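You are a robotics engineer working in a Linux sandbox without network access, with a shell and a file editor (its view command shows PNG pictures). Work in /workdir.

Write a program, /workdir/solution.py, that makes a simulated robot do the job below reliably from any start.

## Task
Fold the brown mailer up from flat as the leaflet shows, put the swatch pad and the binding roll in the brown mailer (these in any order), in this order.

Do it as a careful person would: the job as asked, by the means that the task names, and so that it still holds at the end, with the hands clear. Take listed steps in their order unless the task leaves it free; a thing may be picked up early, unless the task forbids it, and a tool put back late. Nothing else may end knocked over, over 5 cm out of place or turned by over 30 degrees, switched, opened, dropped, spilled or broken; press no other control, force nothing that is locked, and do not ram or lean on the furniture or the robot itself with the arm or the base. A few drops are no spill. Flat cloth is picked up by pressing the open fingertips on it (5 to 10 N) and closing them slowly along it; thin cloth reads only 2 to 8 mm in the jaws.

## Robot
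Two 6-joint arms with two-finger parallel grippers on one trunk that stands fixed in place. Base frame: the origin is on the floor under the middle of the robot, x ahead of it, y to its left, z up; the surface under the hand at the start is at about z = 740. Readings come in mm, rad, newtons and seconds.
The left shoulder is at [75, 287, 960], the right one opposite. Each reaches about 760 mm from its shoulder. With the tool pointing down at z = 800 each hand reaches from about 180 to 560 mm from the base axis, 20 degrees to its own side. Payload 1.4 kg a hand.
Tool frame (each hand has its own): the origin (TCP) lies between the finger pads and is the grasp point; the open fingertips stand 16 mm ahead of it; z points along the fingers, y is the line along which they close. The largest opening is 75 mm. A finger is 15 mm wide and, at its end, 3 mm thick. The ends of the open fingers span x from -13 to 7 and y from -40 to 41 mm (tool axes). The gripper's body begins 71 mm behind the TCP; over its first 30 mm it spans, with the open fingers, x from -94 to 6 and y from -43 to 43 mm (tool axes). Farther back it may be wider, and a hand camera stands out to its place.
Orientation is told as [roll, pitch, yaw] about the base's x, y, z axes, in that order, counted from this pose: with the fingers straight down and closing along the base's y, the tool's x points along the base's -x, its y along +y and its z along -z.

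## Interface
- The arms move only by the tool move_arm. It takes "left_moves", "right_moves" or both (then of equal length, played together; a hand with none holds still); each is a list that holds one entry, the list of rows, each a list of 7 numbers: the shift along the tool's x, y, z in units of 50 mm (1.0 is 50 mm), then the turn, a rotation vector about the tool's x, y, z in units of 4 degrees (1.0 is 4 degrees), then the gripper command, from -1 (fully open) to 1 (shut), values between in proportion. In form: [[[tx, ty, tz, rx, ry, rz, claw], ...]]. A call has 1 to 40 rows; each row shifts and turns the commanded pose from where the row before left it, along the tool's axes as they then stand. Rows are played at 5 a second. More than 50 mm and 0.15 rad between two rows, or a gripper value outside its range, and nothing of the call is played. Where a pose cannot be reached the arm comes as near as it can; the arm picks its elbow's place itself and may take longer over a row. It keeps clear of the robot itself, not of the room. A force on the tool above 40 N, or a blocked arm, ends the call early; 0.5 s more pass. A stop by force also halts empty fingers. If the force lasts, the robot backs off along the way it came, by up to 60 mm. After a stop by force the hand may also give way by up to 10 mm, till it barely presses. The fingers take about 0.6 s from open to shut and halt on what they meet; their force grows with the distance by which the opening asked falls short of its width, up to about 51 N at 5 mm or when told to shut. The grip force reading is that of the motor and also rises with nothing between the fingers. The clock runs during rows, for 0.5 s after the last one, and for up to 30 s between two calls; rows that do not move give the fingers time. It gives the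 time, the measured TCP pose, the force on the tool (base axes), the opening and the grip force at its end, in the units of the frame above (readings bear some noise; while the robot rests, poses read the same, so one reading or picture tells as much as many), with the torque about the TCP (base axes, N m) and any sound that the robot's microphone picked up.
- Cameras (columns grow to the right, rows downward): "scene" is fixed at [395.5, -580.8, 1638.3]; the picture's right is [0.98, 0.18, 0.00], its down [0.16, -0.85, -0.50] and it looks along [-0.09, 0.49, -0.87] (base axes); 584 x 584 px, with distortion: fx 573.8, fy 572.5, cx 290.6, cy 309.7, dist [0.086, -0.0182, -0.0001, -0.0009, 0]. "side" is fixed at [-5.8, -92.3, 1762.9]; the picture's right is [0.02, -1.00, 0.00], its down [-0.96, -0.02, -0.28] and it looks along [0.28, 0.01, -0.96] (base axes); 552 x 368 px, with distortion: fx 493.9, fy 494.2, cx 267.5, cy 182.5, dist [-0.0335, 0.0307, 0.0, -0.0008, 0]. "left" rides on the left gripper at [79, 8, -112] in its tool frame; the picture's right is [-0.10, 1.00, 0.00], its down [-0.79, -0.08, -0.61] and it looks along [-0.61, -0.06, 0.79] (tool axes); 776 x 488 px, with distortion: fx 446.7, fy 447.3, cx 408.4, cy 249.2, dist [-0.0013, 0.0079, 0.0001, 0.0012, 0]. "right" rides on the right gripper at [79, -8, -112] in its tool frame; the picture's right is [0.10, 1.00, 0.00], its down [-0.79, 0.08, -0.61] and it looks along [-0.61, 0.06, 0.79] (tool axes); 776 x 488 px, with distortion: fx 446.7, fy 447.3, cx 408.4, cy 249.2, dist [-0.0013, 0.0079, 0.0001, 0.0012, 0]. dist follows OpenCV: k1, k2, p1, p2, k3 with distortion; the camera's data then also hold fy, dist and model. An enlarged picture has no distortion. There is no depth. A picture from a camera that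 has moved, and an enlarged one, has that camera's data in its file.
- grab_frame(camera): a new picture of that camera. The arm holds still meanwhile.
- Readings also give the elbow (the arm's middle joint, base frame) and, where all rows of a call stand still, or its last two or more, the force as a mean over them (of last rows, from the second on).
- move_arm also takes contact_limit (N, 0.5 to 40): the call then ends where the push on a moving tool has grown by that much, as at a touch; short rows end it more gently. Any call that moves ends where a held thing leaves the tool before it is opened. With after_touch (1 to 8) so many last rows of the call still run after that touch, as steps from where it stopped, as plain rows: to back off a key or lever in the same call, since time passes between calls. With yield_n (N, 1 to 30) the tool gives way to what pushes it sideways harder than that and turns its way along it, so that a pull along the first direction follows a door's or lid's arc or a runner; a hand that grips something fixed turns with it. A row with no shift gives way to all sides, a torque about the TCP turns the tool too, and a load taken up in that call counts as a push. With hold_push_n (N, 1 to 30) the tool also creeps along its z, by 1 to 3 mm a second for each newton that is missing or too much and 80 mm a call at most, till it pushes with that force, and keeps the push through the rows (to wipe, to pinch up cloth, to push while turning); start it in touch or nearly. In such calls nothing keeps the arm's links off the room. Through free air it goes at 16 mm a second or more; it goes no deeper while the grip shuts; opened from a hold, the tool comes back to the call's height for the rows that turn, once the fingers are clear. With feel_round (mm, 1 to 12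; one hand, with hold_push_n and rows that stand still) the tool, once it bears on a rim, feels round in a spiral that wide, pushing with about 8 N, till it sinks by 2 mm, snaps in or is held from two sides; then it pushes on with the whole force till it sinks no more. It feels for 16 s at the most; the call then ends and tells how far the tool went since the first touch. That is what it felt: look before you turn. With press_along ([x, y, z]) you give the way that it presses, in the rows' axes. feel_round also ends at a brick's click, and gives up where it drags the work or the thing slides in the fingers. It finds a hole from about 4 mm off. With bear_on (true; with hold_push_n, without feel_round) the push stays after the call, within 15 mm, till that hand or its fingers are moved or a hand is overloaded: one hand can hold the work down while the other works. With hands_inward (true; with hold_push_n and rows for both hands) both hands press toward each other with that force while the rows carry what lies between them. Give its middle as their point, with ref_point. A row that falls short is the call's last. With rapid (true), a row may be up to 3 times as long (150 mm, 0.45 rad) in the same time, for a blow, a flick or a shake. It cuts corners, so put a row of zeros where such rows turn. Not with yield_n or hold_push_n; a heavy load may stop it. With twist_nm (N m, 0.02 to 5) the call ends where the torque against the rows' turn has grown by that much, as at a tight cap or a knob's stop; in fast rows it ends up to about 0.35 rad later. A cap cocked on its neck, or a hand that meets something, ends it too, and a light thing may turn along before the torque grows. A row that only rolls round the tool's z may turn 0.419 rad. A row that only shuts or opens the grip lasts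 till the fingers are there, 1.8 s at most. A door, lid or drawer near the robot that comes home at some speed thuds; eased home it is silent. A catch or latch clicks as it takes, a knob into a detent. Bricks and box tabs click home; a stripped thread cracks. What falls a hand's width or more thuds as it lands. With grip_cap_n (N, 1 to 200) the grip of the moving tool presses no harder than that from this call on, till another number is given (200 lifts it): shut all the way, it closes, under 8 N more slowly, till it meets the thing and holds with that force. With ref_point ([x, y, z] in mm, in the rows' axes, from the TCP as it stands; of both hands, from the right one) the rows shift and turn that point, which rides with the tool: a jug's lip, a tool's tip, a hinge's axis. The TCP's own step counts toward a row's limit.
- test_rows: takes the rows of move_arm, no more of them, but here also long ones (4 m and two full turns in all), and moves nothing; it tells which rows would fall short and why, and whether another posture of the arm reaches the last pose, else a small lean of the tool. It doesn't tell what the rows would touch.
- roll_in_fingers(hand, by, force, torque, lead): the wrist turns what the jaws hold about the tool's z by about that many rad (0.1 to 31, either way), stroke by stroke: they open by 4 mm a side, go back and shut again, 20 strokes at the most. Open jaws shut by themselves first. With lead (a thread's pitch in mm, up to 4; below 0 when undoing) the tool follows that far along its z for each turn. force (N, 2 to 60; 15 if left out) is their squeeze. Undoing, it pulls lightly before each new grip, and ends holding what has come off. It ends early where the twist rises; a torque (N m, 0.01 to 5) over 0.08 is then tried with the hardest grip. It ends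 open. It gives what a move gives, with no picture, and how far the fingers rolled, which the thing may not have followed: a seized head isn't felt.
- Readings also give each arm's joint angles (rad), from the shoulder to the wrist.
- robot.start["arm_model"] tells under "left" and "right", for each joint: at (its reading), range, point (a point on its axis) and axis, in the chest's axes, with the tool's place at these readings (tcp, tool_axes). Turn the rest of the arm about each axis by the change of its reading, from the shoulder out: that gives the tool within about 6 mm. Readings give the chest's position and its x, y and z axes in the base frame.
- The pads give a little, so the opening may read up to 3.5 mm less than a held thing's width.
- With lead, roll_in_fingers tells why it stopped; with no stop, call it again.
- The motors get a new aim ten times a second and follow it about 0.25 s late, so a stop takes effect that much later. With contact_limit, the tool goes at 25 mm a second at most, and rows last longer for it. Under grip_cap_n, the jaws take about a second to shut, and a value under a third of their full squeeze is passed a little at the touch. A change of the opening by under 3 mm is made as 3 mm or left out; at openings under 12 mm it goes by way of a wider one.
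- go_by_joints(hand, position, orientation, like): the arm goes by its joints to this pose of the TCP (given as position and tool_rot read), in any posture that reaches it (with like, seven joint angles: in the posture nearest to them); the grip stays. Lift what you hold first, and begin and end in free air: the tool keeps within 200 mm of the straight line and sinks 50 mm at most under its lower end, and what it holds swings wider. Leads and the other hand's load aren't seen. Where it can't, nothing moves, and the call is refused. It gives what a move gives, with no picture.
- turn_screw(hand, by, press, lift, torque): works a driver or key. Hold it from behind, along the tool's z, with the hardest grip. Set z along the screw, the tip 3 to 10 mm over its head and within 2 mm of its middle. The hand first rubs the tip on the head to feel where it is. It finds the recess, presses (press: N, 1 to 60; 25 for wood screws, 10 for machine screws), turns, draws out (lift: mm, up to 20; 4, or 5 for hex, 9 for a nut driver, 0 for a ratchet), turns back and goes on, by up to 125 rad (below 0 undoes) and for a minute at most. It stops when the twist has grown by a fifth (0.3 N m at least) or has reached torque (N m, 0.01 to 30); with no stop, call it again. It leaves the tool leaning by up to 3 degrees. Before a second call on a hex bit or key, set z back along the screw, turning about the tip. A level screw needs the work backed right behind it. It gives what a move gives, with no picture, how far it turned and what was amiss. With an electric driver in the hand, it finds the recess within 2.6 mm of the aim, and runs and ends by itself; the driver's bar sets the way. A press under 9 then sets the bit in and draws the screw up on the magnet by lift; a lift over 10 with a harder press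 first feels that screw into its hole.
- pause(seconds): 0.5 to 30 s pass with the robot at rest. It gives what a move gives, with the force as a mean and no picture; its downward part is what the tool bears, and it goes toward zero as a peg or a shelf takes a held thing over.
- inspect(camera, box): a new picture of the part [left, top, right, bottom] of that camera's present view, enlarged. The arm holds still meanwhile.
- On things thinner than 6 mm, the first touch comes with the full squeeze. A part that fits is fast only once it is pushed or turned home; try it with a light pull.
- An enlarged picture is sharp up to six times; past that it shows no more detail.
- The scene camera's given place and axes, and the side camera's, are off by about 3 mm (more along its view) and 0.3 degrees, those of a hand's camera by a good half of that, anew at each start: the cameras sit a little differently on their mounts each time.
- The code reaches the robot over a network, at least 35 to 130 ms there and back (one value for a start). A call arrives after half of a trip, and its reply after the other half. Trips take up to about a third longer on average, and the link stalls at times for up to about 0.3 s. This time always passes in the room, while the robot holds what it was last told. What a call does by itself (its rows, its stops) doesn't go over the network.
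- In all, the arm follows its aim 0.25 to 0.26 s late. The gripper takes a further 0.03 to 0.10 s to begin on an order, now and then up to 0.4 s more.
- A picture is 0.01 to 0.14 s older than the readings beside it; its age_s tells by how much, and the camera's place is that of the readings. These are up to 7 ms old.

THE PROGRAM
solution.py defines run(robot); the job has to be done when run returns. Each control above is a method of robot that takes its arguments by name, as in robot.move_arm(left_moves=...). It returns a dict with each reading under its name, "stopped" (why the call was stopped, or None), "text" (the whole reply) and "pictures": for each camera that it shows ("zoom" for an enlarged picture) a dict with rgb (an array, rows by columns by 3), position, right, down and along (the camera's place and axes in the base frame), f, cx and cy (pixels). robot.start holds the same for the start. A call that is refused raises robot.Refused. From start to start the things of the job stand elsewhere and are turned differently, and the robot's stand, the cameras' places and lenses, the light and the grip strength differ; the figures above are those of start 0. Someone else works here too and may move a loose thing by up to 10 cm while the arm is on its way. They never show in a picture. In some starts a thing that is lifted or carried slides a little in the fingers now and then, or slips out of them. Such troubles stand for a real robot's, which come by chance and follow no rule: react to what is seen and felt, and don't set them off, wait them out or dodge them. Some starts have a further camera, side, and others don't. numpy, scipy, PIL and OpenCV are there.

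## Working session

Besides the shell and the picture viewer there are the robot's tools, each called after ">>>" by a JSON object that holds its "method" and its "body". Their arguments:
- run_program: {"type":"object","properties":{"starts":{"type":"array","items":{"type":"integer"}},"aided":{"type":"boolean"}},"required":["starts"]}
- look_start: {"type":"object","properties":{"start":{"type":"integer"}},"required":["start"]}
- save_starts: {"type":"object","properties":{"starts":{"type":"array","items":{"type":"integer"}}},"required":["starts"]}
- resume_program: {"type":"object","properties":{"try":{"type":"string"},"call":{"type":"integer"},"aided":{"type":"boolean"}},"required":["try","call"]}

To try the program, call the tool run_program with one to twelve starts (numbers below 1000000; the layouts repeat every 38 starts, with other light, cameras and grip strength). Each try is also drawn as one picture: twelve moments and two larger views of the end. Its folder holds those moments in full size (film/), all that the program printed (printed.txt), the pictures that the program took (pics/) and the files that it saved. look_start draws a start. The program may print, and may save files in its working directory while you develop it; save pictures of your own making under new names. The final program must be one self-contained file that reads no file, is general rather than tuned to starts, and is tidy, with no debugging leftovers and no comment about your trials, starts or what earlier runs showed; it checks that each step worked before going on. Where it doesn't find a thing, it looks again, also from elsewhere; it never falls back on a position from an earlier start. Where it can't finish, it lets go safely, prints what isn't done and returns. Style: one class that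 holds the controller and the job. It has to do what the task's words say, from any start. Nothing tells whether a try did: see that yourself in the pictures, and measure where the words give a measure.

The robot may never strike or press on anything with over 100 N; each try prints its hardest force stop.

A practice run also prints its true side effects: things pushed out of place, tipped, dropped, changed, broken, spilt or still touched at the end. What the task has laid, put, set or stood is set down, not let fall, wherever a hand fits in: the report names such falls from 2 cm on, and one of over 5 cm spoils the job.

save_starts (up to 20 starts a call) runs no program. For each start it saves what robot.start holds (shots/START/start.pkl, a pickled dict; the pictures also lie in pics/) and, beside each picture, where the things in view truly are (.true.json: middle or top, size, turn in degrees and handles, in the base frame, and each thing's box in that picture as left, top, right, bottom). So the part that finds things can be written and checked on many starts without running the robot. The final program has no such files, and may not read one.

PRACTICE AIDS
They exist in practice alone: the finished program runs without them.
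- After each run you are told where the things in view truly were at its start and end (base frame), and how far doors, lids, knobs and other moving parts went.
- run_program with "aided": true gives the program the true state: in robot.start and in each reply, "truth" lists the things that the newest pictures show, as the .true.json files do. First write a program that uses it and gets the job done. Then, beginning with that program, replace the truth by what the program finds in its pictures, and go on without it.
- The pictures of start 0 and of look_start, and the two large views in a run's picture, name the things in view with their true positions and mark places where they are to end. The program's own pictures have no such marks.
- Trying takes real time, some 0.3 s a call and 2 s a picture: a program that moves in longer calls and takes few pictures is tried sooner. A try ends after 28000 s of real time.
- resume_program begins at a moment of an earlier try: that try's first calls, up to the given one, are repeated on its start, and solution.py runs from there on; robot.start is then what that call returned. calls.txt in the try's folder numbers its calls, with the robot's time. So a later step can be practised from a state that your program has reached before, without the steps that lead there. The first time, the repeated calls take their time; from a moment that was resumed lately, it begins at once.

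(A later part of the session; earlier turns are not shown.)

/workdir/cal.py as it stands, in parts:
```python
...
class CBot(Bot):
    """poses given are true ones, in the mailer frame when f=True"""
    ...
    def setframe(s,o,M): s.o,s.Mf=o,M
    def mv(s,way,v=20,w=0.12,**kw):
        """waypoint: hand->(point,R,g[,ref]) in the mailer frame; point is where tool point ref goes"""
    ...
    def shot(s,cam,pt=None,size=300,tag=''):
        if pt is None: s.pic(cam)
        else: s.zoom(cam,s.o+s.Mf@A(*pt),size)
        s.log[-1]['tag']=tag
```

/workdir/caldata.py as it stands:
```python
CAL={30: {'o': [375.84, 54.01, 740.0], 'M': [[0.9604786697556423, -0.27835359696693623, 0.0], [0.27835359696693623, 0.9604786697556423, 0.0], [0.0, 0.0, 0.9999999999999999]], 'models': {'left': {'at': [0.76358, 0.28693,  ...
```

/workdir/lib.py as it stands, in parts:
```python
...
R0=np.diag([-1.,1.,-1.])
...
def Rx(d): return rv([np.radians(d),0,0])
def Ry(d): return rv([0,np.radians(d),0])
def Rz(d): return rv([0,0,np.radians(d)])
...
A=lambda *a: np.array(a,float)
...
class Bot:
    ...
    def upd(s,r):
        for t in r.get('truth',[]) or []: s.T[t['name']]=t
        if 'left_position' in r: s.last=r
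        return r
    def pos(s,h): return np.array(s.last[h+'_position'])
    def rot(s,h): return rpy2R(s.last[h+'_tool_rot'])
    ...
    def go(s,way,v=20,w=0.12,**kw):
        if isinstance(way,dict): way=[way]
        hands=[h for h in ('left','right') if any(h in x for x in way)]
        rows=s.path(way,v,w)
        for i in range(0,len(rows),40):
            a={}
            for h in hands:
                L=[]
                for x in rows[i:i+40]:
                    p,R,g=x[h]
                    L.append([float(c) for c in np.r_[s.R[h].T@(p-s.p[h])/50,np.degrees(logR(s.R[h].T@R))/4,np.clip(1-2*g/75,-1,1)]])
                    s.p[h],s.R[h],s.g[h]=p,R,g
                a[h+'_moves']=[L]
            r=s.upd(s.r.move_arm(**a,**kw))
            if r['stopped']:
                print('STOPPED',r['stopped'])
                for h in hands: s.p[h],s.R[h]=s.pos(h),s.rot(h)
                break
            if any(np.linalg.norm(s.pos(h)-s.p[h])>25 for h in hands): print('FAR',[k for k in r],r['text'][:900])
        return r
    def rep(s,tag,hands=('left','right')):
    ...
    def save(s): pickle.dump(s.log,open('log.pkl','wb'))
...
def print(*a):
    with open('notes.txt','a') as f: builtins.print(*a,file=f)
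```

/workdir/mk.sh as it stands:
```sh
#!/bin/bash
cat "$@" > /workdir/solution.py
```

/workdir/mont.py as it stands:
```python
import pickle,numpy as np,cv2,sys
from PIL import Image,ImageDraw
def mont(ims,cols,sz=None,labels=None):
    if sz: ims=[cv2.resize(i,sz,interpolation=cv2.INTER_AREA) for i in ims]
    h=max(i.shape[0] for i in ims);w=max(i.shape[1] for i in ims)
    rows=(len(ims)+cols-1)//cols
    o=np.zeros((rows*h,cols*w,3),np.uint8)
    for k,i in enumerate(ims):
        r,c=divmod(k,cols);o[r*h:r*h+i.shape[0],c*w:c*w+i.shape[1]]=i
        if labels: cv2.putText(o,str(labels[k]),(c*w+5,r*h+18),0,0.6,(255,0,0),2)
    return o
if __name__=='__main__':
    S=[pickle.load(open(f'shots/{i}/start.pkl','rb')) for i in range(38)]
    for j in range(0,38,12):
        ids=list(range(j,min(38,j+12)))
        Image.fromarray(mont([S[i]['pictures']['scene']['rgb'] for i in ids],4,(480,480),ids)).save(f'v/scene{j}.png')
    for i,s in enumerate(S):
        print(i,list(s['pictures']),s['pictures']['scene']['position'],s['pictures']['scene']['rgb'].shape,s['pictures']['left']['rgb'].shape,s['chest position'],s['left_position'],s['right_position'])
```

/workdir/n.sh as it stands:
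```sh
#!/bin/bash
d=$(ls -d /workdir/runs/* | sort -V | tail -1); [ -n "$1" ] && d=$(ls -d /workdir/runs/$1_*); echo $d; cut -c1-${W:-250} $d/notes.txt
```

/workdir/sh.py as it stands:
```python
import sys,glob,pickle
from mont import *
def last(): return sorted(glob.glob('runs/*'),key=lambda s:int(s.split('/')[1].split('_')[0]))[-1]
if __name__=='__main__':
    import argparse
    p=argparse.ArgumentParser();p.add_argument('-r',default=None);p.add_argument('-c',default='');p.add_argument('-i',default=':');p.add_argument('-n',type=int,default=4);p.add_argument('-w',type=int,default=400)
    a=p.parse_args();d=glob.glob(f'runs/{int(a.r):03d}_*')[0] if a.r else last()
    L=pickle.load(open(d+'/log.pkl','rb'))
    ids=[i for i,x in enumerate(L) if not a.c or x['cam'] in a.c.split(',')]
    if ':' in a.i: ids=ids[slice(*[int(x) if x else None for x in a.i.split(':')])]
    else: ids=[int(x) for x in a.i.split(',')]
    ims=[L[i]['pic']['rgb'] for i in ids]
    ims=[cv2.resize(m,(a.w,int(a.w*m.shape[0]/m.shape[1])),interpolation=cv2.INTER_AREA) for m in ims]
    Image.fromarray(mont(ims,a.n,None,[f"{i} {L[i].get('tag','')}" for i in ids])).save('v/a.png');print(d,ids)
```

```bash
cd /workdir; W=1200 ./n.sh
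```

```text
/workdir/runs/013_start30
[10] down: l[-126.2   73.2   -0. ] F[-0.5  0.8  0.1] g75 | M[376, 54, 741] y-74 t0
[11] push: l[-120.5   74.5   -0.9] F[-2.7  0.6  2.8] g75 | M[376, 54, 741] y-74 t0
[13] a5: l[-117.1   75.1    3.9] F[-0.2  0.8  0.2] g75 | M[376, 54, 741] y-74 t0 F=1.3
[14] a15: l[-112.6   74.6   13. ] F[-0.2  1.7  1. ] g75 | M[376, 54, 741] y-74 t0 F=1.3
[16] a25: l[-108.8   74.6   21.1] F[-1.4  1.  -0.3] g75 | M[376, 54, 741] y-74 t0 F=1.3
[18] rel: l[-131.8   75.1   31.2] F[ 0.4 -1.1 -1.1] g75 | M[376, 54, 741] y-74 t0 F=1.3
[21] wait: l[-131.9   75.2   31.2] F[ 0.7 -0.3 -0.6] g75 | M[376, 54, 741] y-74 t0 F=1.3
[24] down: l[-124.9   74.4   -1. ] F[0.2 0.6 3.8] g75 | M[376, 54, 741] y-74 t0 F=1.3
[26] push: l[-119.8   75.7   -0.5] F[-2.7  0.9 -1. ] g75 | M[376, 54, 741] y-74 t0 F=1.4
[27] a5: l[-117.2   75.9    4.9] F[-0.  -0.4 -1. ] g75 | M[376, 54, 741] y-74 t0 F=1
[29] a20: l[-111.    75.1   16.7] F[-1.2  1.9  0.9] g75 | M[376, 54, 741] y-74 t0 F=1
[31] a35: l[-105.    75.2   28.4] F[ 0.   0.7 -0.2] g75 | M[376, 54, 741] y-74 t0 F=1
[33] a50: l[-95.4  74.6  37.1] F[-1.  2.  1.] g75 | M[376, 54, 741] y-74 t0 F=1
FAR ['stopped', 'text', 'clock', 'left_position', 'left_tool_rot', 'left_wrist_force', 'left_moment', 'left_grip_width', 'left_finger_force', 'left_joint angles', 'left_elbow', 'left hand out of reach, approached as far as the arm can', 'right_position', 'right_tool_rot', 'right_wrist_force', 'right_moment', 'right_grip_width', 'right_finger_force', 'right_joint angles', 'right_elbow', "left joints allow a turn about the tool's z of", 'chest position', 'chest axes', 'truth', 'pictures'] clock: 34.1
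left_position: [298.8, 109.0, 781.6]
left_tool_rot: [-0.368, -0.018, -1.269]
left_wrist_force: [-0.5, -0.3, 0.2]
left_moment: [-0.01, -0.02, -0.03]
left_grip_width: 75.1
left_finger_force: 0.0
left_joint angles: [0.604, 0.698, 0.0, 1.761, 0.904, 1.272, -0.702]
left_elbow: [216.1, 191.9, 1162.0]
left hand out of reach, approached as far as the arm can: row 1 (row 1: the arm would meet the other arm; short by 5.0 mm and 0.0 rad)
right_position: [425.1, -13.9, 755.7]
right_tool_rot: [0.015, -0.021, -0.07]
right_wrist_force: [1.5, -1.9, 22.7]
right_moment: [-0.02, -0.02, -0.02]
right_grip_width: 0.0
right_finger_force: 41.7
right_joint angles: [0.606, 1.087, 0.0, 1.07, 0.958, 1.571, 0.675]
right_elbow: [269.0, -156.0, 1083.2]
left joints allow a turn about the tool's z of: [1.222, 0.0]
chest position: [-0.3, -0.2, 960.1]
chest axes: [[1.0, 0.0, 0.0003], [0.0, 1.0, 0.0], [-0.0003,
[34] rel: l[-95.7  74.6  37. ] F[-0.6 -0.1  0.2] g75 | M[376, 54, 741] y-74 t0 F=1
[38] wait: l[-95.8  74.6  37.1] F[-0.  -0.8  0.3] g75 | M[376, 54, 741] y-74 t0 F=1
STOPPED stopped in row 17 (left hand): the force on the tool passed its limit at 53 N (the readings are from after the stop); the commanded pose is now the measured one
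[42] down: l[-114.9   77.1    3.2] F[-1.5 -0.6  5.5] g75 | M[376, 55, 741] y-74 t0
[44] under: l[-110.    76.1   15.9] F[-0.8 -0.5 -1.1] g75 | M[376, 55, 741] y-74 t0
[46] a70: l[-80.   77.7  42.8] F[-0.6  0.4 -0.9] g75 | M[376, 55, 741] y-74 t0
[48] back: l[-110.7   74.3    8.6] F[0.8 0.6 0.7] g75 | M[376, 55, 741] y-74 t0
[50] a90: l[-66.1  77.2  45.2] F[-0.4 -2.3 -0.9] g75 | M[376, 55, 741] y-74 t0
[53] back: l[-110.6   76.     6.9] F[0.5 0.1 0.9] g75 | M[376, 55, 741] y-74 t0
[56] a110: l[-50.   77.6  43.1] F[ 0.1 -1.7 -1.1] g75 | M[376, 55, 741] y-74 t0
[58] back: l[-110.    75.6    7.6] F[0.6 0.2 1.1] g75 | M[376, 55, 741] y-74 t0
[61] a130: l[-35.9  77.2  34.4] F[-0.9  0.8  1.3] g75 | M[376, 55, 741] y-74 t0
[64] back: l[-110.9   75.7    8.2] F[0.9 0.1 0.7] g75 | M[376, 55, 741] y-74 t0
[75] wait: l[-80.   76.2  29.1] F[ 0.4 -0.5  0.3] g75 | M[376, 55, 741] y-74 t0
[106] wait: l[-80.   76.3  29. ] F[-0.1 -0.1  0.7] g75 | M[376, 55, 741] y-74 t0
```

```bash
cd /workdir; python3 - <<'E'
s=open('/workdir/lib.py').read()
s=s.replace("""            if any(np.linalg.norm(s.pos(h)-s.p[h])>25 for h in hands): print('FAR',[k for k in r],r['text'][:900])
""","""            sh=[k for k in r if 'out of reach' in k]
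            if sh:
                print('SHORT',sh[0][:5],r[sh[0]]);r['stopped']='short'
                for h in hands: s.p[h],s.R[h]=s.pos(h),s.rot(h)
                break
""")
open('/workdir/lib.py','w').write(s)
E
cat > e.py <<'E'
def run(robot):
    c=CAL[30];b=CBot(robot,{h:c[h] for h in('left','right')},c['models']);b.setframe(A(*c['o']),np.array(c['M']))
    RL=Rz(-90)@R0;V=45;H='left'
    def ang(n='front wall'): return b.T['brown mailer '+n]['now']
    def ref(): return (0,b.last[H+'_grip_width']/2,16)
    def rp(t): b.rp(t+' f%.1f'%b.last[H+'_finger_force'],[H],ref())
    for cap,top in ((6,30),(10,30)):
        b.mv([{H:((-51,V,60),Ry(-3)@RL,75,(0,37.5,16))},{H:((-51,V,10),None,75,ref())},{H:((-51,V,0),None,75,ref()),'v':3}],grip_cap_n=200);rp('down')
        b.shot('left')
        b.mv({H:((-51,V,0),None,0,ref())},grip_cap_n=cap);b.mv({H:((-51,V,0),None,0,ref()),'n':4});rp('shut')
        b.mv({H:((-51,V,-8),None,0,ref()),'n':2});rp('press')
        for a in (3,8,15,22,30):
            b.mv({H:((-51,V,-8),Ry(a)@RL,0,ref()),'n':3});rp(f'roll{a}')
        b.shot('left')
        if ang()>10: break
        b.mv([{H:((-51,V,8),None,75,ref()),'n':4},{H:((-51,V,60),None,75,ref())}]);rp('rel')
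    for a in (36,42,48,54):
        b.mv({H:((-51,V,-8),Ry(a)@RL,0,ref()),'n':3});rp(f'roll{a}')
    b.shot('left')
    b.mv([{H:((-51,V,-3),None,0,ref()),'n':2},{H:((-51,V,-3),None,75,(0,37.5,16)),'n':4}]);rp('open')
    b.mv([{H:((-51,V,100),None,75,ref())}]);rp('up')
    b.upd(robot.pause(seconds=5));rp('wait')
    b.shot('left')
    b.upd(robot.pause(seconds=20));rp('wait')
    b.save()
E
./mk.sh lib.py vis.py cal.py caldata.py e.py
```

```text
(no output)
```

>>> {"method": "run_program", "body": {"starts": [30], "aided": true}}

```text
start 30: the program ran to its end; ended at 76 s after 34 calls; force stops 0; side effects: mailer front is still touched; picture: runs/014_start30/film.png
truly, at the start (base frame, mm): brown mailer middle [376.0, 54.0, 741.0], turned -74.0 degrees; swatch pad middle [343.0, -251.0, 752.0], turned 157.0 degrees; brown mailer inside top [379.0, 55.0, 743.0], turned -74.0 degrees; binding roll middle [516.0, -200.0, 756.0], turned 172.0 degrees; brown mailer front wall middle [287.0, 28.0, 741.0], turned to 0.0 degrees (shut 90.0, open 0.0); brown mailer right front ear middle [323.0, -95.0, 741.0], turned to -0.0 degrees (shut 90.0, open 0.0); brown mailer right inner wall middle [430.0, -135.0, 741.0], turned to 0.0 degrees (shut 90.0, open 0.0); brown mailer right wall top middle [422.0, -104.0, 741.0], turned to 0.0 degrees (shut 90.0, open 0.0); brown mailer left front ear middle [252.0, 152.0, 741.0], turned to -0.0 degrees (shut 90.0, open 0.0); brown mailer right outer wall middle [413.0, -73.0, 741.0], turned to 0.0 degrees (shut 90.0, open 0.0); brown mailer left outer wall middle [339.0, 181.0, 741.0], turned to 0.0 degrees (shut 90.0, open 0.0); brown mailer left wall top middle [330.0, 212.0, 741.0], turned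 to 0.0 degrees (shut 90.0, open 0.0); brown mailer left inner wall middle [321.0, 243.0, 741.0], turned to 0.0 degrees (shut 90.0, open 0.0); brown mailer back wall middle [465.0, 80.0, 741.0], turned to -0.0 degrees (shut 90.0, open 0.0); tray middle [389.0, -435.0, 767.0], turned -90.0 degrees; brown mailer right back ear middle [500.0, -44.0, 741.0], turned to 0.0 degrees (shut 90.0, open 0.0)
truly, at the end (base frame, mm): brown mailer middle [443.0, 77.0, 742.0], turned -77.0 degrees; swatch pad middle [343.0, -251.0, 752.0], turned 157.0 degrees; brown mailer inside top [447.0, 78.0, 743.0], turned -77.0 degrees; binding roll middle [516.0, -200.0, 756.0], turned 172.0 degrees; brown mailer front wall middle [353.0, 57.0, 742.0], turned to -0.6 degrees (shut 90.0, open 0.0); brown mailer left front ear middle [326.0, 182.0, 742.0], turned to 1.2 degrees (shut 90.0, open 0.0); brown mailer right front ear middle [382.0, -69.0, 742.0], turned to 0.6 degrees (shut 90.0, open 0.0); brown mailer left outer wall middle [414.0, 206.0, 742.0], turned to 0.1 degrees (shut 90.0, open 0.0); brown mailer left wall top middle [407.0, 238.0, 742.0], turned to 0.0 degrees (shut 90.0, open 0.0); brown mailer right outer wall middle [473.0, -52.0, 742.0], turned to -0.0 degrees (shut 90.0, open 0.0); brown mailer left inner wall middle [400.0, 269.0, 742.0], turned to 0.0 degrees (shut 90.0, open 0.0); brown mailer back wall middle [534.0, 98.0, 742.0], turned to 0.1 degrees (shut 90.0, open 0.0); brown mailer right wall top middle [480.0, -84.0, 742.0], turned to 0.0 degrees (shut 90.0, open 0.0); brown mailer left back ear middle [505.0, 222.0, 742.0], turned to 0.2 degrees (shut 90.0, open 0.0); brown mailer right inner wall middle [487.0, -115.0, 742.0], turned to 0.0 degrees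 (shut 90.0, open 0.0); brown mailer right back ear middle [561.0, -28.0, 742.0], turned to 0.0 degrees (shut 90.0, open 0.0)
truly, parts that move: brown mailer front wall turns from 90 (shut) to 0 (open) degrees: 0 at the start, -0.6 to 0.8 on the way, -0.6 at the end; brown mailer right front ear turns from 90 (shut) to 0 (open) degrees: -0 at the start, -0 to 0.7 on the way, 0.6 at the end; brown mailer right inner wall turns from 90 (shut) to 0 (open) degrees: 0 at the start, 0 to 0 on the way, 0 at the end; brown mailer right wall top turns from 90 (shut) to 0 (open) degrees: 0 at the start, 0 to 0 on the way, 0 at the end; brown mailer left front ear turns from 90 (shut) to 0 (open) degrees: -0 at the start, -0 to 1.3 on the way, 1.2 at the end; brown mailer right outer wall turns from 90 (shut) to 0 (open) degrees: 0 at the start, 0 to 0.1 on the way, -0 at the end; brown mailer left outer wall turns from 90 (shut) to 0 (open) degrees: 0 at the start, 0 to 0.1 on the way, 0.1 at the end; brown mailer left wall top turns from 90 (shut) to 0 (open) degrees: 0 at the start, 0 to 0 on the way, 0 at the end
```

```bash
cd /workdir; W=300 ./n.sh; python3 sh.py -n 3 -w 500
```

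```text
/workdir/runs/014_start30
[4] down f0.2: l[-51.9  45.    2.6] F[0.4 0.4 4.9] g75 | M[376, 54, 741] y-74 t0
[12] shut f4.0: l[-67.4  47.6   1.6] F[-2.7 -3.4  8.2] g25 | M[402, 61, 742] y-75 t0
[14] press f5.7: l[-68.1  49.2   0.1] F[-3.4 -3.3 21.6] g17 | M[402, 61, 742] y-75 t0
[16] roll3 f41.6: l[-68.4  48.5   0.6] F[-0.1 -1.5 17.7] g0 | M[401, 61, 742] y-75 t0
[17] roll8 f41.2: l[-67.6  48.2   0.5] F[-4.6 -0.3 12.1] g0 | M[401, 61, 742] y-75 t0
[18] roll15 f41.7: l[-67.6  48.    0.6] F[-2.8  0.3 10.3] g0 | M[401, 61, 742] y-75 t0
[19] roll22 f41.8: l[-67.3  48.    1.1] F[-2.5  0.6  5.3] g0 | M[401, 61, 742] y-75 t0
[20] roll30 f41.7: l[-63.6  48.6   2.1] F[-2.  -1.5  3.2] g0 | M[404, 62, 742] y-75 t0
[22] rel f0.1: l[-21.8  45.3  40.5] F[ 2.2 -2.  -1.3] g75 | M[423, 70, 742] y-77 t0
[26] down f0.1: l[-52.9  44.2   1.7] F[-0.6  1.2  7.7] g75 | M[423, 70, 742] y-77 t0
[32] shut f0.6: l[-61.1  48.5   1.5] F[-3.2  2.4  3.7] g0 | M[424, 73, 742] y-77 t0 Lfe=0.9 Rfe=0.5
[33] press f0.1: l[-60.3  49.   -0.2] F[-4.  -0.4 22.5] g0 | M[425, 73, 742] y-77 t0 Lfe=0.9 Rfe=0.5
[35] roll3 f0.1: l[-60.1  48.8   0.1] F[-1.9 -1.4 19.7] g0 | M[425, 73, 742] y-77 t0 Lfe=0.9 Rfe=0.5
[36] roll8 f0.0: l[-60.   48.6   0.5] F[-1.4 -2.  16.4] g0 | M[425, 73, 742] y-77 t0 Lfe=0.9 Rfe=0.5
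[37] roll15 f0.0: l[-60.   48.    0.7] F[-0.9 -0.6 14.9] g0 | M[425, 73, 742] y-77 t0 Lfe=0.9 Rfe=0.5
[38] roll22 f0.1: l[-60.1  47.9   1.1] F[-0.7  0.8 10.6] g0 | M[425, 73, 742] y-77 t0 Lfe=0.9 Rfe=0.5
[40] roll30 f0.0: l[-60.6  48.2   1.6] F[-1.2  1.5  9. ] g0 | M[425, 73, 742] y-77 t0 Lfe=0.9 Rfe=0.5
[42] rel f0.1: l[-21.8  43.1  40.1] F[-0.2 -0.4 -0.8] g74 | M[437, 78, 742] y-78 t0 Lfe=1.2 Rfe=0.7
[43] roll36 f0.1: l[-59.1  46.    3.1] F[ 3.2 -0.9  4.4] g56 | M[430, 77, 741] y-78 t0 Lfe=1.3 Rfe=0.7
[45] roll42 f0.0: l[-64.   46.2   3.4] F[ 2.3 -2.   1.5] g34 | M[429, 78, 742] y-78 t0 Lfe=1.3 Rfe=0.7
[46] roll48 f0.2: l[-62.4  45.7   3. ] F[-0.8 -0.6  1.2] g15 | M[431, 78, 742] y-78 t0 Lfe=1.3 Rfe=0.7
UNREACH left [317.5  83.9 752.7] 6.1 [ 0.5  1.3  1.   1.5  0.9 -1. ]
UNREACH left [320.   84.7 750.1] 28.0 [ 0.5  1.4  0.9  1.5  0.9 -1. ]
UNREACH left [322.5  85.4 747.5] 55.9 [ 0.5  1.4  0.8  1.5  0.9 -1.1]
SHORT left  row 2 (row 2: joint 4 at its end (1 is at the shoulder); short by 5.0 mm and 0.035 rad)
[47] roll54 f0.0: l[-63.2  45.    2.8] F[-3.4  2.   1.5] g0 | M[431, 79, 742] y-78 t0 Lfe=1.3 Rfe=0.7
UNREACH left [320.2  84.8 750.2] 7.3 [ 0.5  1.3  1.   1.5  1.  -1. ]
UNREACH left [326.1  86.5 747.3] 16.1 [ 0.5  1.3  0.9  1.5  1.  -1. ]
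UNREACH left [320.3  84.7 754.5] 9.7 [ 0.5  1.3  1.   1.5  1.  -1. ]
UNREACH left [314.5  83.  761.6] 4.4 [ 0.5  1.2  1.   1.5  0.9 -1. ]
SHORT left  row 2 (row 2: joint 4 at its end (1 is at the shoulder); short by 8.0 mm and 0.0 rad)
[48] open f0.1: l[-61.4  45.    2.8] F[-2.   1.2  3.1] g0 | M[432, 79, 742] y-78 t0 Lfe=1.3 Rfe=0.7
UNREACH left [318.1  84.4 772.4] 18.2 [ 0.5  1.2  1.   1.5  0.9 -1. ]
UNREACH left [320.1  84.9 791.8] 35.0 [ 0.5  1.2  1.   1.5  0.9 -1. ]
UNREACH left [322.1  85.5 811.3] 55.0 [ 0.5  1.2  0.9  1.5  0.9 -1. ]
UNREACH left [324.1  86.1 830.7] 80.1 [ 0.5  1.2  0.9  1.5  0.9 -1. ]
UNREACH left [326.1  86.7 850.2] 116.2 [ 0.5  1.2  0.8  1.5  0.9 -1. ]
SHORT left  row 1 (row 1: joint 4 at its end (1 is at the shoulder); short by 10.0 mm and 0.0 rad)
[50] up f0.1: l[-51.4  39.8   0.2] F[-12.2   8.8  24.7] g72 | M[443, 77, 742] y-77 t0 F=-0.6 Lfe=1.2 Rfe=0.6
[55] wait f0.1: l[-51.6  39.5   0.2] F[-14.1   7.3  24.6] g72 | M[443, 77, 742] y-77 t0 F=-0.6 Lfe=1.2 Rfe=0.6
[76] wait f0.0: l[-51.6  39.2   0.3] F[-13.2   6.4  23.6] g72 | M[443, 77, 742] y-77 t0 F=-0.6 Lfe=1.2 Rfe=0.6
runs/014_start30 [0, 1, 2, 3, 4, 5]
```

View /workdir/v/a.png

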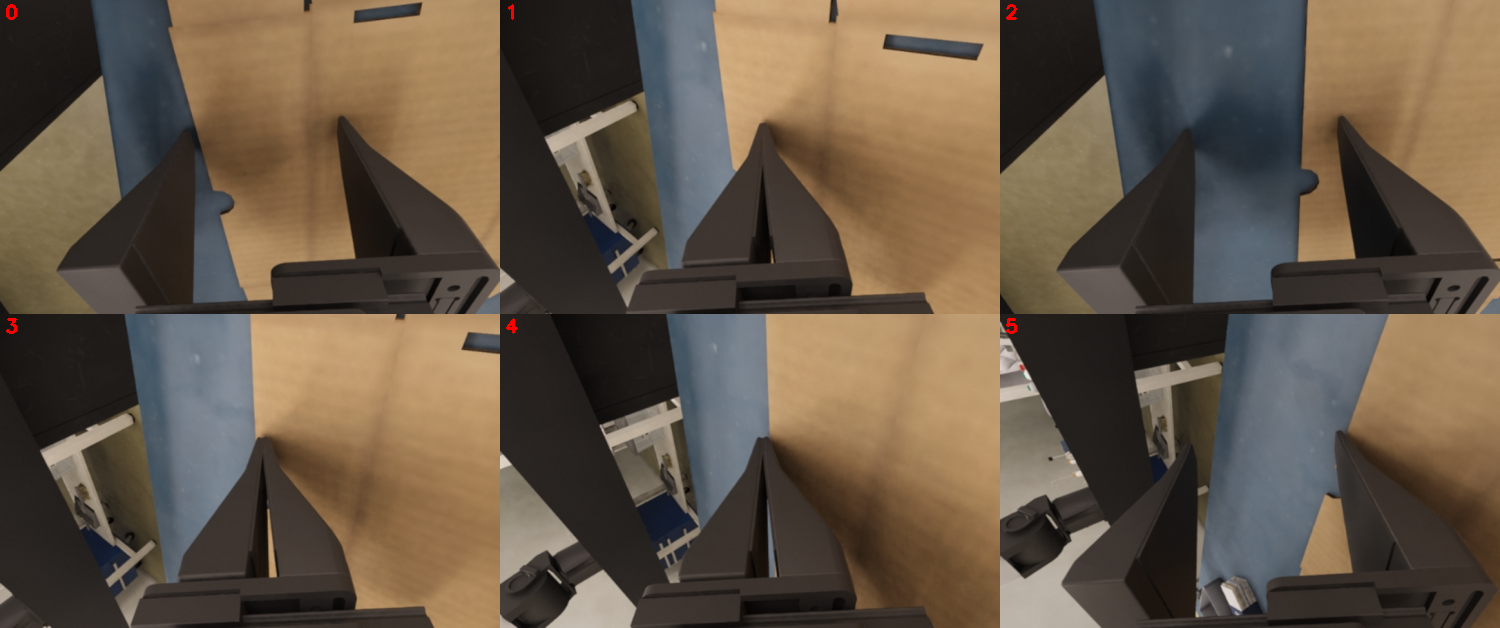

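```bash
cd /workdir; cat > e.py <<'E'
def run(robot):
    c=CAL[30];b=CBot(robot,{h:c[h] for h in('left','right')},c['models']);b.setframe(A(*c['o']),np.array(c['M']))
    H='left'
    def ang(n): return b.T['brown mailer '+n]['now']
    b.mv([{'right':((0,-70,150),R0,0),'left':((0,200,150),R0,75)},{'right':((0,-70,15),None,0)},{'right':((0,-70,-18),None,0),'v':5}],v=35)
    g=75;ref=(0,37.5,16)
    def rp(t): b.rp(t,[H],ref)
    def arc(a,r,off=0): a=np.radians(a);return (0,103.3+r*np.cos(a)+off*np.sin(a),1.4+r*np.sin(a)-off*np.cos(a))
    b.mv([{H:((0,231,60),Rx(-20)@R0,g,ref)},{H:((0,228,8),None,g,ref)},{H:((0,227.5,-0.5),None,g,ref),'v':3}]);rp('down')
    b.mv({H:((0,213,0),None,g,ref)},v=3);rp('push')
    for a in (4,10,20,30,40):
        b.mv({H:(arc(a,110,1),None,g,ref)},v=3);rp(f'a{a}')
    b.shot('left')
    b.mv([{H:(arc(a,112,1),None,g,ref)} for a in (30,20,10,5)],v=5);rp('back')
    b.mv({H:(arc(5,135),None,g,ref)},v=5);rp('rel')
    b.upd(robot.pause(seconds=3));rp('wait')
    if ang('left outer wall')<4: return b.save()
    b.mv([{H:((0,235,3),Rx(-50)@R0,g,ref)},{H:((0,205,3),None,g,ref)},{H:(arc(25,95),None,g,ref)},{H:(arc(40,70),None,g,ref)},{H:(arc(50,50),None,g,ref)}],v=8);rp('under')
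    b.shot('left')
    for top in (70,90,110,130):
        b.mv([{H:(arc(a,50,2),None,g,ref)} for a in range(50,top+1,10)],v=8);rp(f'a{top}')
        b.mv([{H:(arc(a,50,2),None,g,ref)} for a in range(top-10,29,-10)],v=8);rp(f'back')
        b.shot('left')
    b.upd(robot.pause(seconds=10));rp('wait')
    b.upd(robot.pause(seconds=30));rp('wait')
    b.save()
E
./mk.sh lib.py vis.py cal.py caldata.py e.py
```

```text
(no output)
```

>>> {"method": "run_program", "body": {"starts": [30], "aided": true}}

```text
start 30: the program ran to its end; ended at 26 s after 12 calls; force stops 0; side effects: mailer is still touched; picture: runs/015_start30/film.png
truly, at the start (base frame, mm): brown mailer middle [376.0, 54.0, 741.0], turned -74.0 degrees; swatch pad middle [343.0, -251.0, 752.0], turned 157.0 degrees; brown mailer inside top [379.0, 55.0, 743.0], turned -74.0 degrees; binding roll middle [516.0, -200.0, 756.0], turned 172.0 degrees; brown mailer front wall middle [287.0, 28.0, 741.0], turned to 0.0 degrees (shut 90.0, open 0.0); brown mailer right front ear middle [323.0, -95.0, 741.0], turned to -0.0 degrees (shut 90.0, open 0.0); brown mailer right inner wall middle [430.0, -135.0, 741.0], turned to 0.0 degrees (shut 90.0, open 0.0); brown mailer right wall top middle [422.0, -104.0, 741.0], turned to 0.0 degrees (shut 90.0, open 0.0); brown mailer left front ear middle [252.0, 152.0, 741.0], turned to -0.0 degrees (shut 90.0, open 0.0); brown mailer right outer wall middle [413.0, -73.0, 741.0], turned to 0.0 degrees (shut 90.0, open 0.0); brown mailer left outer wall middle [339.0, 181.0, 741.0], turned to 0.0 degrees (shut 90.0, open 0.0); brown mailer left wall top middle [330.0, 212.0, 741.0], turned to 0.0 degrees (shut 90.0, open 0.0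); brown mailer left inner wall middle [321.0, 243.0, 741.0], turned to 0.0 degrees (shut 90.0, open 0.0); brown mailer back wall middle [465.0, 80.0, 741.0], turned to -0.0 degrees (shut 90.0, open 0.0); tray middle [389.0, -435.0, 767.0], turned -90.0 degrees; brown mailer right back ear middle [500.0, -44.0, 741.0], turned to 0.0 degrees (shut 90.0, open 0.0)
truly, at the end (base frame, mm): brown mailer middle [376.0, 54.0, 741.0], turned -74.0 degrees; swatch pad middle [343.0, -251.0, 752.0], turned 157.0 degrees; brown mailer inside top [379.0, 55.0, 743.0], turned -74.0 degrees; binding roll middle [516.0, -200.0, 756.0], turned 172.0 degrees; brown mailer left inner wall middle [321.0, 243.0, 742.0], turned to -0.0 degrees (shut 90.0, open 0.0); brown mailer left wall top middle [330.0, 212.0, 742.0], turned to -0.1 degrees (shut 90.0, open 0.0); brown mailer right outer wall middle [412.0, -73.0, 741.0], turned to 0.0 degrees (shut 90.0, open 0.0); brown mailer left outer wall middle [339.0, 181.0, 742.0], turned to 0.1 degrees (shut 90.0, open 0.0); brown mailer right wall top middle [422.0, -104.0, 742.0], turned to -0.0 degrees (shut 90.0, open 0.0); brown mailer right front ear middle [323.0, -95.0, 742.0], turned to 0.0 degrees (shut 90.0, open 0.0); brown mailer right back ear middle [499.0, -44.0, 741.0], turned to 0.0 degrees (shut 90.0, open 0.0); brown mailer front wall middle [286.0, 28.0, 742.0], turned to 0.0 degrees (shut 90.0, open 0.0); brown mailer back wall middle [465.0, 80.0, 741.0], turned to 0.0 degrees (shut 90.0, open 0.0); brown mailer left front ear middle [252.0, 152.0, 742.0], turned to -0.0 degrees (shut 90.0, open 0.0); brown mailer left back ear middle [428.0, 203.0, 742.0], turned to -0.0 degrees (shut 90.0, open 0.0); brown mailer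 right inner wall middle [430.0, -135.0, 742.0], turned to -0.0 degrees (shut 90.0, open 0.0)
truly, parts that move: brown mailer front wall turns from 90 (shut) to 0 (open) degrees: 0 at the start, 0 to 0 on the way, 0 at the end; brown mailer right front ear turns from 90 (shut) to 0 (open) degrees: -0 at the start, -0 to -0 on the way, 0 at the end; brown mailer right inner wall turns from 90 (shut) to 0 (open) degrees: 0 at the start, 0 to 0 on the way, -0 at the end; brown mailer right wall top turns from 90 (shut) to 0 (open) degrees: 0 at the start, 0 to 0 on the way, -0 at the end; brown mailer left front ear turns from 90 (shut) to 0 (open) degrees: -0 at the start, -0 to -0 on the way, -0 at the end; brown mailer right outer wall turns from 90 (shut) to 0 (open) degrees: 0 at the start, 0 to 0 on the way, 0 at the end; brown mailer left outer wall turns from 90 (shut) to 0 (open) degrees: 0 at the start, 0 to 4.5 on the way, 0.1 at the end; brown mailer left wall top turns from 90 (shut) to 0 (open) degrees: 0 at the start, -0.1 to 3.6 on the way, -0.1 at the end
```

```bash
cd /workdir; W=300 ./n.sh; python3 sh.py -n 3 -w 500
```

```text
/workdir/runs/015_start30
[7] down: l[ -0.5 227.7   0.6] F[-0.4  0.8  0.5] g75 | M[376, 54, 741] y-74 t0
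[9] push: l[ -1.7 223.1  -0.6] F[1.  5.3 8.6] g75 | M[376, 54, 741] y-74 t0
[10] a4: l[ -1.1 223.    5.4] F[ 0.5  2.4 -1.9] g75 | M[376, 54, 741] y-74 t0 LI=0.4 LT=0.7 LO=2.1
[11] a10: l[ -1.2 221.6  16.9] F[ 1.7  4.7 -1.9] g75 | M[376, 54, 741] y-74 t0 LI=3.2 LT=3.6 LO=4.5
[13] a20: l[ -1.7 210.2  36.6] F[ 1.6 -0.3 -0.5] g75 | M[376, 54, 741] y-74 t0
[16] a30: l[  0.1 200.3  53.1] F[-0.6  1.   0.2] g75 | M[376, 54, 741] y-74 t0
[18] a40: l[  0.  188.3  69.1] F[ 0.8 -0.  -1.4] g75 | M[376, 54, 741] y-74 t0
[21] back: l[  0.3 215.1   9.3] F[ 0.6 -0.7  0.3] g75 | M[376, 54, 741] y-74 t0
[23] rel: l[  0.4 237.5  11.9] F[ 0.5 -0.5 -1.2] g75 | M[376, 54, 741] y-74 t0
[26] wait: l[  0.5 237.4  11.9] F[ 0.6  0.7 -0.7] g75 | M[376, 54, 741] y-74 t0
runs/015_start30 [0]
```

```bash
cd /workdir; cat > e.py <<'E'
def run(robot):
    c=CAL[30];b=CBot(robot,{h:c[h] for h in('left','right')},c['models']);b.setframe(A(*c['o']),np.array(c['M']))
    H='left'
    def ang(n): return b.T['brown mailer '+n]['now']
    def ref(): return (0,-b.last[H+'_grip_width']/2,16)
    def rp(t): b.rp(t+' f%.1f m%s'%(b.last[H+'_finger_force'],b.last[H+'_moment']),[H],ref())
    P=lambda z:(-88,91,z)
    b.mv([{H:(P(60),Rx(-4.5)@R0,75,(0,-37.5,16))},{H:(P(12),None,75,ref())},{H:(P(-12),None,75,ref()),'v':3}]);rp('down')
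    b.shot('left')
    b.mv({H:(P(-12),None,0,ref())},grip_cap_n=5);rp('shut')
    for a in (-3,-1.5,0,2,5,10,15,22,30,38):
        b.mv({H:(P(-12-max(a,0)*.2),Rx(a)@R0,0,ref()),'n':3});rp(f'roll{a}')
        if a in (10,30): b.shot('left')
        if b.last[H+'_grip_width']<40: return b.save()
    b.shot('left')
    g=b.last[H+'_grip_width']
    b.mv([{H:(P(-16),None,g+8,ref()),'n':4}]);rp('open')
    b.upd(robot.pause(seconds=5));rp('wait')
    b.shot('left')
    b.upd(robot.pause(seconds=20));rp('wait')
    b.save()
E
./mk.sh lib.py vis.py cal.py caldata.py e.py
```

```text
(no output)
```

>>> {"method": "run_program", "body": {"starts": [30], "aided": true}}

```text
start 30: the program ran to its end; ended at 12 s after 8 calls; force stops 3, the hardest at 48 N; side effects: mailer left front ear is still touched; picture: runs/016_start30/film.png
truly, at the start (base frame, mm): brown mailer middle [376.0, 54.0, 741.0], turned -74.0 degrees; swatch pad middle [343.0, -251.0, 752.0], turned 157.0 degrees; brown mailer inside top [379.0, 55.0, 743.0], turned -74.0 degrees; binding roll middle [516.0, -200.0, 756.0], turned 172.0 degrees; brown mailer front wall middle [287.0, 28.0, 741.0], turned to 0.0 degrees (shut 90.0, open 0.0); brown mailer right front ear middle [323.0, -95.0, 741.0], turned to -0.0 degrees (shut 90.0, open 0.0); brown mailer right inner wall middle [430.0, -135.0, 741.0], turned to 0.0 degrees (shut 90.0, open 0.0); brown mailer right wall top middle [422.0, -104.0, 741.0], turned to 0.0 degrees (shut 90.0, open 0.0); brown mailer left front ear middle [252.0, 152.0, 741.0], turned to -0.0 degrees (shut 90.0, open 0.0); brown mailer right outer wall middle [413.0, -73.0, 741.0], turned to 0.0 degrees (shut 90.0, open 0.0); brown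 mailer left outer wall middle [339.0, 181.0, 741.0], turned to 0.0 degrees (shut 90.0, open 0.0); brown mailer left wall top middle [330.0, 212.0, 741.0], turned to 0.0 degrees (shut 90.0, open 0.0); brown mailer left inner wall middle [321.0, 243.0, 741.0], turned to 0.0 degrees (shut 90.0, open 0.0); brown mailer back wall middle [465.0, 80.0, 741.0], turned to -0.0 degrees (shut 90.0, open 0.0); tray middle [389.0, -435.0, 767.0], turned -90.0 degrees; brown mailer right back ear middle [500.0, -44.0, 741.0], turned to 0.0 degrees (shut 90.0, open 0.0)
truly, at the end (base frame, mm): brown mailer middle [371.0, 53.0, 742.0], turned -74.0 degrees; swatch pad middle [343.0, -251.0, 752.0], turned 157.0 degrees; brown mailer inside top [375.0, 54.0, 743.0], turned -74.0 degrees; binding roll middle [516.0, -200.0, 756.0], turned 172.0 degrees; brown mailer left front ear middle [247.0, 152.0, 741.0], turned to -0.0 degrees (shut 90.0, open 0.0); brown mailer left outer wall middle [335.0, 180.0, 742.0], turned to 0.1 degrees (shut 90.0, open 0.0); brown mailer left wall top middle [326.0, 212.0, 742.0], turned to -0.0 degrees (shut 90.0, open 0.0); brown mailer left inner wall middle [317.0, 242.0, 742.0], turned to -0.0 degrees (shut 90.0, open 0.0); brown mailer front wall middle [281.0, 28.0, 741.0], turned to 0.0 degrees (shut 90.0, open 0.0); brown mailer left back ear middle [424.0, 202.0, 742.0], turned to 0.0 degrees (shut 90.0, open 0.0); brown mailer back wall middle [460.0, 78.0, 742.0], turned to -0.0 degrees (shut 90.0, open 0.0); brown mailer right inner wall middle [424.0, -136.0, 742.0], turned to 0.0 degrees (shut 90.0, open 0.0); brown mailer right front ear middle [317.0, -96.0, 742.0], turned to 0.0 degrees (shut 90.0, open 0.0); brown mailer right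 wall top middle [416.0, -106.0, 742.0], turned to 0.0 degrees (shut 90.0, open 0.0); brown mailer right outer wall middle [407.0, -75.0, 742.0], turned to -0.0 degrees (shut 90.0, open 0.0); brown mailer left lid wing middle [519.0, 213.0, 742.0], turned to 0.0 degrees (shut 90.0, open 0.0)
truly, parts that move: brown mailer front wall turns from 90 (shut) to 0 (open) degrees: 0 at the start, 0 to 0.1 on the way, 0 at the end; brown mailer right front ear turns from 90 (shut) to 0 (open) degrees: -0 at the start, -0 to -0 on the way, 0 at the end; brown mailer right inner wall turns from 90 (shut) to 0 (open) degrees: 0 at the start, 0 to 0 on the way, 0 at the end; brown mailer right wall top turns from 90 (shut) to 0 (open) degrees: 0 at the start, 0 to 0 on the way, 0 at the end; brown mailer left front ear turns from 90 (shut) to 0 (open) degrees: -0 at the start, -0.1 to -0 on the way, -0 at the end; brown mailer right outer wall turns from 90 (shut) to 0 (open) degrees: 0 at the start, 0 to 0 on the way, -0 at the end; brown mailer left outer wall turns from 90 (shut) to 0 (open) degrees: 0 at the start, 0 to 0.2 on the way, 0.1 at the end; brown mailer left wall top turns from 90 (shut) to 0 (open) degrees: 0 at the start, 0 to 0 on the way, -0 at the end
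```

```bash
cd /workdir; W=300 ./n.sh; python3 sh.py -n 3 -w 500
```

```text
/workdir/runs/016_start30
SHORT left  row 20 (row 20: the arm would meet the robot's body; short by 3.0 mm and 0.0 rad)
[5] down f0.2 m[1.24, 0.06, -0.19]: l[-91.3  93.8   1.5] F[ 2.3 -0.9 28.6] g75 | M[376, 54, 741] y-74 t0
SHORT left  row 1 (row 1: the arm would meet the robot's body; short by 15.0 mm and 0.0 rad)
[6] shut f6.4 m[0.39, -0.13, -0.1]: l[-91.9 108.4  -0.3] F[ 3.6  4.7 28.2] g58 | M[374, 56, 742] y-74 t0
SHORT left  row 1 (row 1: the arm would meet the robot's body; short by 4.0 mm and 0.0 rad)
[7] roll-3 f6.5 m[0.01, -0.24, 0.08]: l[-91.4 107.7  -1.2] F[ 3.8  5.7 30. ] g58 | M[374, 56, 742] y-74 t0
SHORT left  row 1 (row 1: the arm would meet the robot's body; short by 4.0 mm and 0.0 rad)
[8] roll-1.5 f21.0 m[-0.13, -0.25, 0.16]: l[-92.5 108.5  -2.5] F[ 5.6  7.2 30.7] g54 | M[374, 56, 742] y-74 t0
STOPPED stopped in row 2 (left hand): the force on the tool passed its limit at 48 N (the readings are from after the stop); the commanded pose is now the measured one
[9] roll0 f0.0 m[-0.4, -0.28, 0.13]: l[-91.7 103.2   0.6] F[ 4.9  2.8 14.3] g64 | M[374, 52, 742] y-74 t0
STOPPED stopped in row 3 (left hand): the force on the tool passed its limit at 46 N (the readings are from after the stop); the commanded pose is now the measured one
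[11] roll2 f0.1 m[-0.07, -0.2, 0.09]: l[-94.4 107.5   0.4] F[ 2.7  3.8 17.4] g52 | M[372, 52, 741] y-74 t0
STOPPED stopped in row 3 (left hand): the force on the tool passed its limit at 47 N (the readings are from after the stop); the commanded pose is now the measured one
[12] roll5 f0.1 m[-0.23, -0.27, 0.09]: l[-96.2 109.2   0.7] F[ 4.5  0.1 19.1] g40 | M[371, 53, 742] y-74 t0
runs/016_start30 [0]
```

```bash
cd /workdir; sed -i 's/P=lambda z:(-88,91,z)/P=lambda z:(86,91,z)/; s/P(-12)/P(-9)/g; s/P(-12-max/P(-9-max/' e.py; ./mk.sh lib.py vis.py cal.py caldata.py e.py
```

```text
(no output)
```

>>> {"method": "run_program", "body": {"starts": [30], "aided": true}}

```text
start 30: the program ran to its end; ended at 68 s after 20 calls; force stops 0; side effects: mailer back is still touched; picture: runs/017_start30/film.png
truly, at the start (base frame, mm): brown mailer middle [376.0, 54.0, 741.0], turned -74.0 degrees; swatch pad middle [343.0, -251.0, 752.0], turned 157.0 degrees; brown mailer inside top [379.0, 55.0, 743.0], turned -74.0 degrees; binding roll middle [516.0, -200.0, 756.0], turned 172.0 degrees; brown mailer front wall middle [287.0, 28.0, 741.0], turned to 0.0 degrees (shut 90.0, open 0.0); brown mailer right front ear middle [323.0, -95.0, 741.0], turned to -0.0 degrees (shut 90.0, open 0.0); brown mailer right inner wall middle [430.0, -135.0, 741.0], turned to 0.0 degrees (shut 90.0, open 0.0); brown mailer right wall top middle [422.0, -104.0, 741.0], turned to 0.0 degrees (shut 90.0, open 0.0); brown mailer left front ear middle [252.0, 152.0, 741.0], turned to -0.0 degrees (shut 90.0, open 0.0); brown mailer right outer wall middle [413.0, -73.0, 741.0], turned to 0.0 degrees (shut 90.0, open 0.0); brown mailer left outer wall middle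 [339.0, 181.0, 741.0], turned to 0.0 degrees (shut 90.0, open 0.0); brown mailer left wall top middle [330.0, 212.0, 741.0], turned to 0.0 degrees (shut 90.0, open 0.0); brown mailer left inner wall middle [321.0, 243.0, 741.0], turned to 0.0 degrees (shut 90.0, open 0.0); brown mailer back wall middle [465.0, 80.0, 741.0], turned to -0.0 degrees (shut 90.0, open 0.0); tray middle [389.0, -435.0, 767.0], turned -90.0 degrees; brown mailer right back ear middle [500.0, -44.0, 741.0], turned to 0.0 degrees (shut 90.0, open 0.0)
truly, at the end (base frame, mm): brown mailer middle [371.0, 58.0, 742.0], turned -80.0 degrees; swatch pad middle [343.0, -251.0, 752.0], turned 157.0 degrees; brown mailer inside top [375.0, 59.0, 743.0], turned -80.0 degrees; binding roll middle [516.0, -200.0, 756.0], turned 172.0 degrees; brown mailer left back ear middle [438.0, 199.0, 751.0], turned to 19.8 degrees (shut 90.0, open 0.0); brown mailer left outer wall middle [347.0, 188.0, 742.0], turned to 0.1 degrees (shut 90.0, open 0.0); brown mailer left lid wing middle [534.0, 203.0, 742.0], turned to 0.6 degrees (shut 90.0, open 0.0); brown mailer left wall top middle [341.0, 220.0, 742.0], turned to -0.0 degrees (shut 90.0, open 0.0); brown mailer back wall middle [462.0, 75.0, 741.0], turned to 0.0 degrees (shut 90.0, open 0.0); brown mailer left inner wall middle [335.0, 251.0, 742.0], turned to -0.0 degrees (shut 90.0, open 0.0); brown mailer lid middle [552.0, 91.0, 742.0], turned to 0.1 degrees (shut 90.0, open 0.0); brown mailer left front ear middle [257.0, 168.0, 742.0], turned to 0.0 degrees (shut 90.0, open 0.0); brown mailer front wall middle [280.0, 41.0, 742.0], turned to -0.0 degrees (shut 90.0, open 0.0); brown mailer tuck flap middle [639.0, 107.0, 742.0], turned to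 -0.0 degrees (shut 90.0, open 0.0); brown mailer right inner wall middle [406.0, -136.0, 742.0], turned to -0.0 degrees (shut 90.0, open 0.0); brown mailer right wall top middle [400.0, -104.0, 742.0], turned to -0.0 degrees (shut 90.0, open 0.0)
truly, parts that move: brown mailer front wall turns from 90 (shut) to 0 (open) degrees: 0 at the start, 0 to 0 on the way, -0 at the end; brown mailer right front ear turns from 90 (shut) to 0 (open) degrees: -0 at the start, -0 to -0 on the way, -0 at the end; brown mailer right inner wall turns from 90 (shut) to 0 (open) degrees: 0 at the start, 0 to 0 on the way, -0 at the end; brown mailer right wall top turns from 90 (shut) to 0 (open) degrees: 0 at the start, 0 to 0 on the way, -0 at the end; brown mailer left front ear turns from 90 (shut) to 0 (open) degrees: -0 at the start, -0 to -0 on the way, 0 at the end; brown mailer right outer wall turns from 90 (shut) to 0 (open) degrees: 0 at the start, 0 to 0 on the way, 0 at the end; brown mailer left outer wall turns from 90 (shut) to 0 (open) degrees: 0 at the start, 0 to 0.1 on the way, 0.1 at the end; brown mailer left wall top turns from 90 (shut) to 0 (open) degrees: 0 at the start, 0 to 0 on the way, -0 at the end
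```

```bash
cd /workdir; W=300 ./n.sh; python3 sh.py -n 3 -w 500
```

```text
/workdir/runs/017_start30
[6] down f0.2 m[1.03, 0.16, -0.21]: l[84.  92.   1.9] F[ 1.6 -0.2 24.9] g75 | M[376, 54, 741] y-74 t0
[11] shut f4.9 m[0.33, -0.06, 0.01]: l[ 83.5 106.7  -0.6] F[ 2.   4.2 24.5] g58 | M[375, 57, 742] y-74 t0
[13] roll-3 f6.6 m[-0.55, -0.15, 0.14]: l[ 82.5 103.   -0.4] F[ 3.9  6.8 22.7] g55 | M[374, 54, 742] y-74 t0 Lbe=0.8
[14] roll-1.5 f6.7 m[-0.54, -0.21, 0.13]: l[ 82.7 102.6  -0.4] F[ 2.5  8.  20.6] g55 | M[373, 54, 742] y-74 t0 Lbe=2.4
[16] roll0 f6.4 m[-0.45, -0.25, 0.1]: l[ 82.9 102.3   0.1] F[ 2.4  7.  19.2] g55 | M[373, 54, 742] y-74 t0 Lbe=4
[17] roll2 f6.0 m[-0.44, -0.2, 0.14]: l[ 82.5 102.3  -0.1] F[ 1.7  6.4 21.1] g55 | M[373, 54, 742] y-74 t0 Lbe=6.1
[18] roll5 f6.6 m[-0.48, -0.29, 0.1]: l[ 82.3 102.2  -0.1] F[ 2.7  6.3 22.9] g55 | M[373, 54, 742] y-74 t0 Lbe=9.1
[20] roll10 f6.6 m[-0.37, -0.27, 0.08]: l[ 82.7 101.8   0.4] F[ 2.5  4.8 17.8] g55 | M[372, 54, 742] y-75 t0 Lbe=14.2
[21] roll15 f6.2 m[-0.38, -0.31, 0.1]: l[ 83.  101.6   0.6] F[ 1.9  2.8 17.8] g55 | M[372, 54, 742] y-75 t0 Lbe=19.1
[22] roll22 f6.6 m[-0.38, -0.31, 0.14]: l[ 83.1 101.6   1. ] F[ 1.6  1.8 17.9] g55 | M[372, 54, 742] y-75 t0 Lbe=26
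[23] roll30 f5.9 m[-0.31, -0.28, 0.14]: l[ 83.3 101.5   1.2] F[ 0.6  0.2 16.4] g55 | M[372, 54, 742] y-75 t0 Lbe=34.1
[25] roll38 f5.7 m[-0.94, -1.46, 0.18]: l[ 89.1 100.    1.6] F[-6.   4.9 24.3] g55 | M[371, 58, 742] y-79 t0 Lbe=41.2 Lw=0.5
UNREACH left [429.8 176.8 753.4] 2.1 [0.4 1.4 0.7 1.5 2.  0.8]
UNREACH left [429.8 176.7 753.6] 2.3 [0.4 1.4 0.7 1.5 2.  0.8]
[42] open f0.1 m[-0.92, -1.11, -0.03]: l[90.3 99.5  0.4] F[-7.5  7.7 25.2] g62 | M[371, 58, 742] y-80 t0 Lbe=19.8 Lw=0.6
[47] wait f0.0 m[-0.94, -1.18, -0.06]: l[90.4 99.6  0.4] F[-8.1  6.6 25.5] g62 | M[371, 58, 742] y-80 t0 Lbe=19.8 Lw=0.6
[68] wait f0.1 m[-0.95, -1.17, -0.05]: l[90.6 99.7  0.4] F[-6.2  5.2 25.8] g62 | M[371, 58, 742] y-80 t0 Lbe=19.8 Lw=0.6
runs/017_start30 [0, 1, 2, 3, 4]
```

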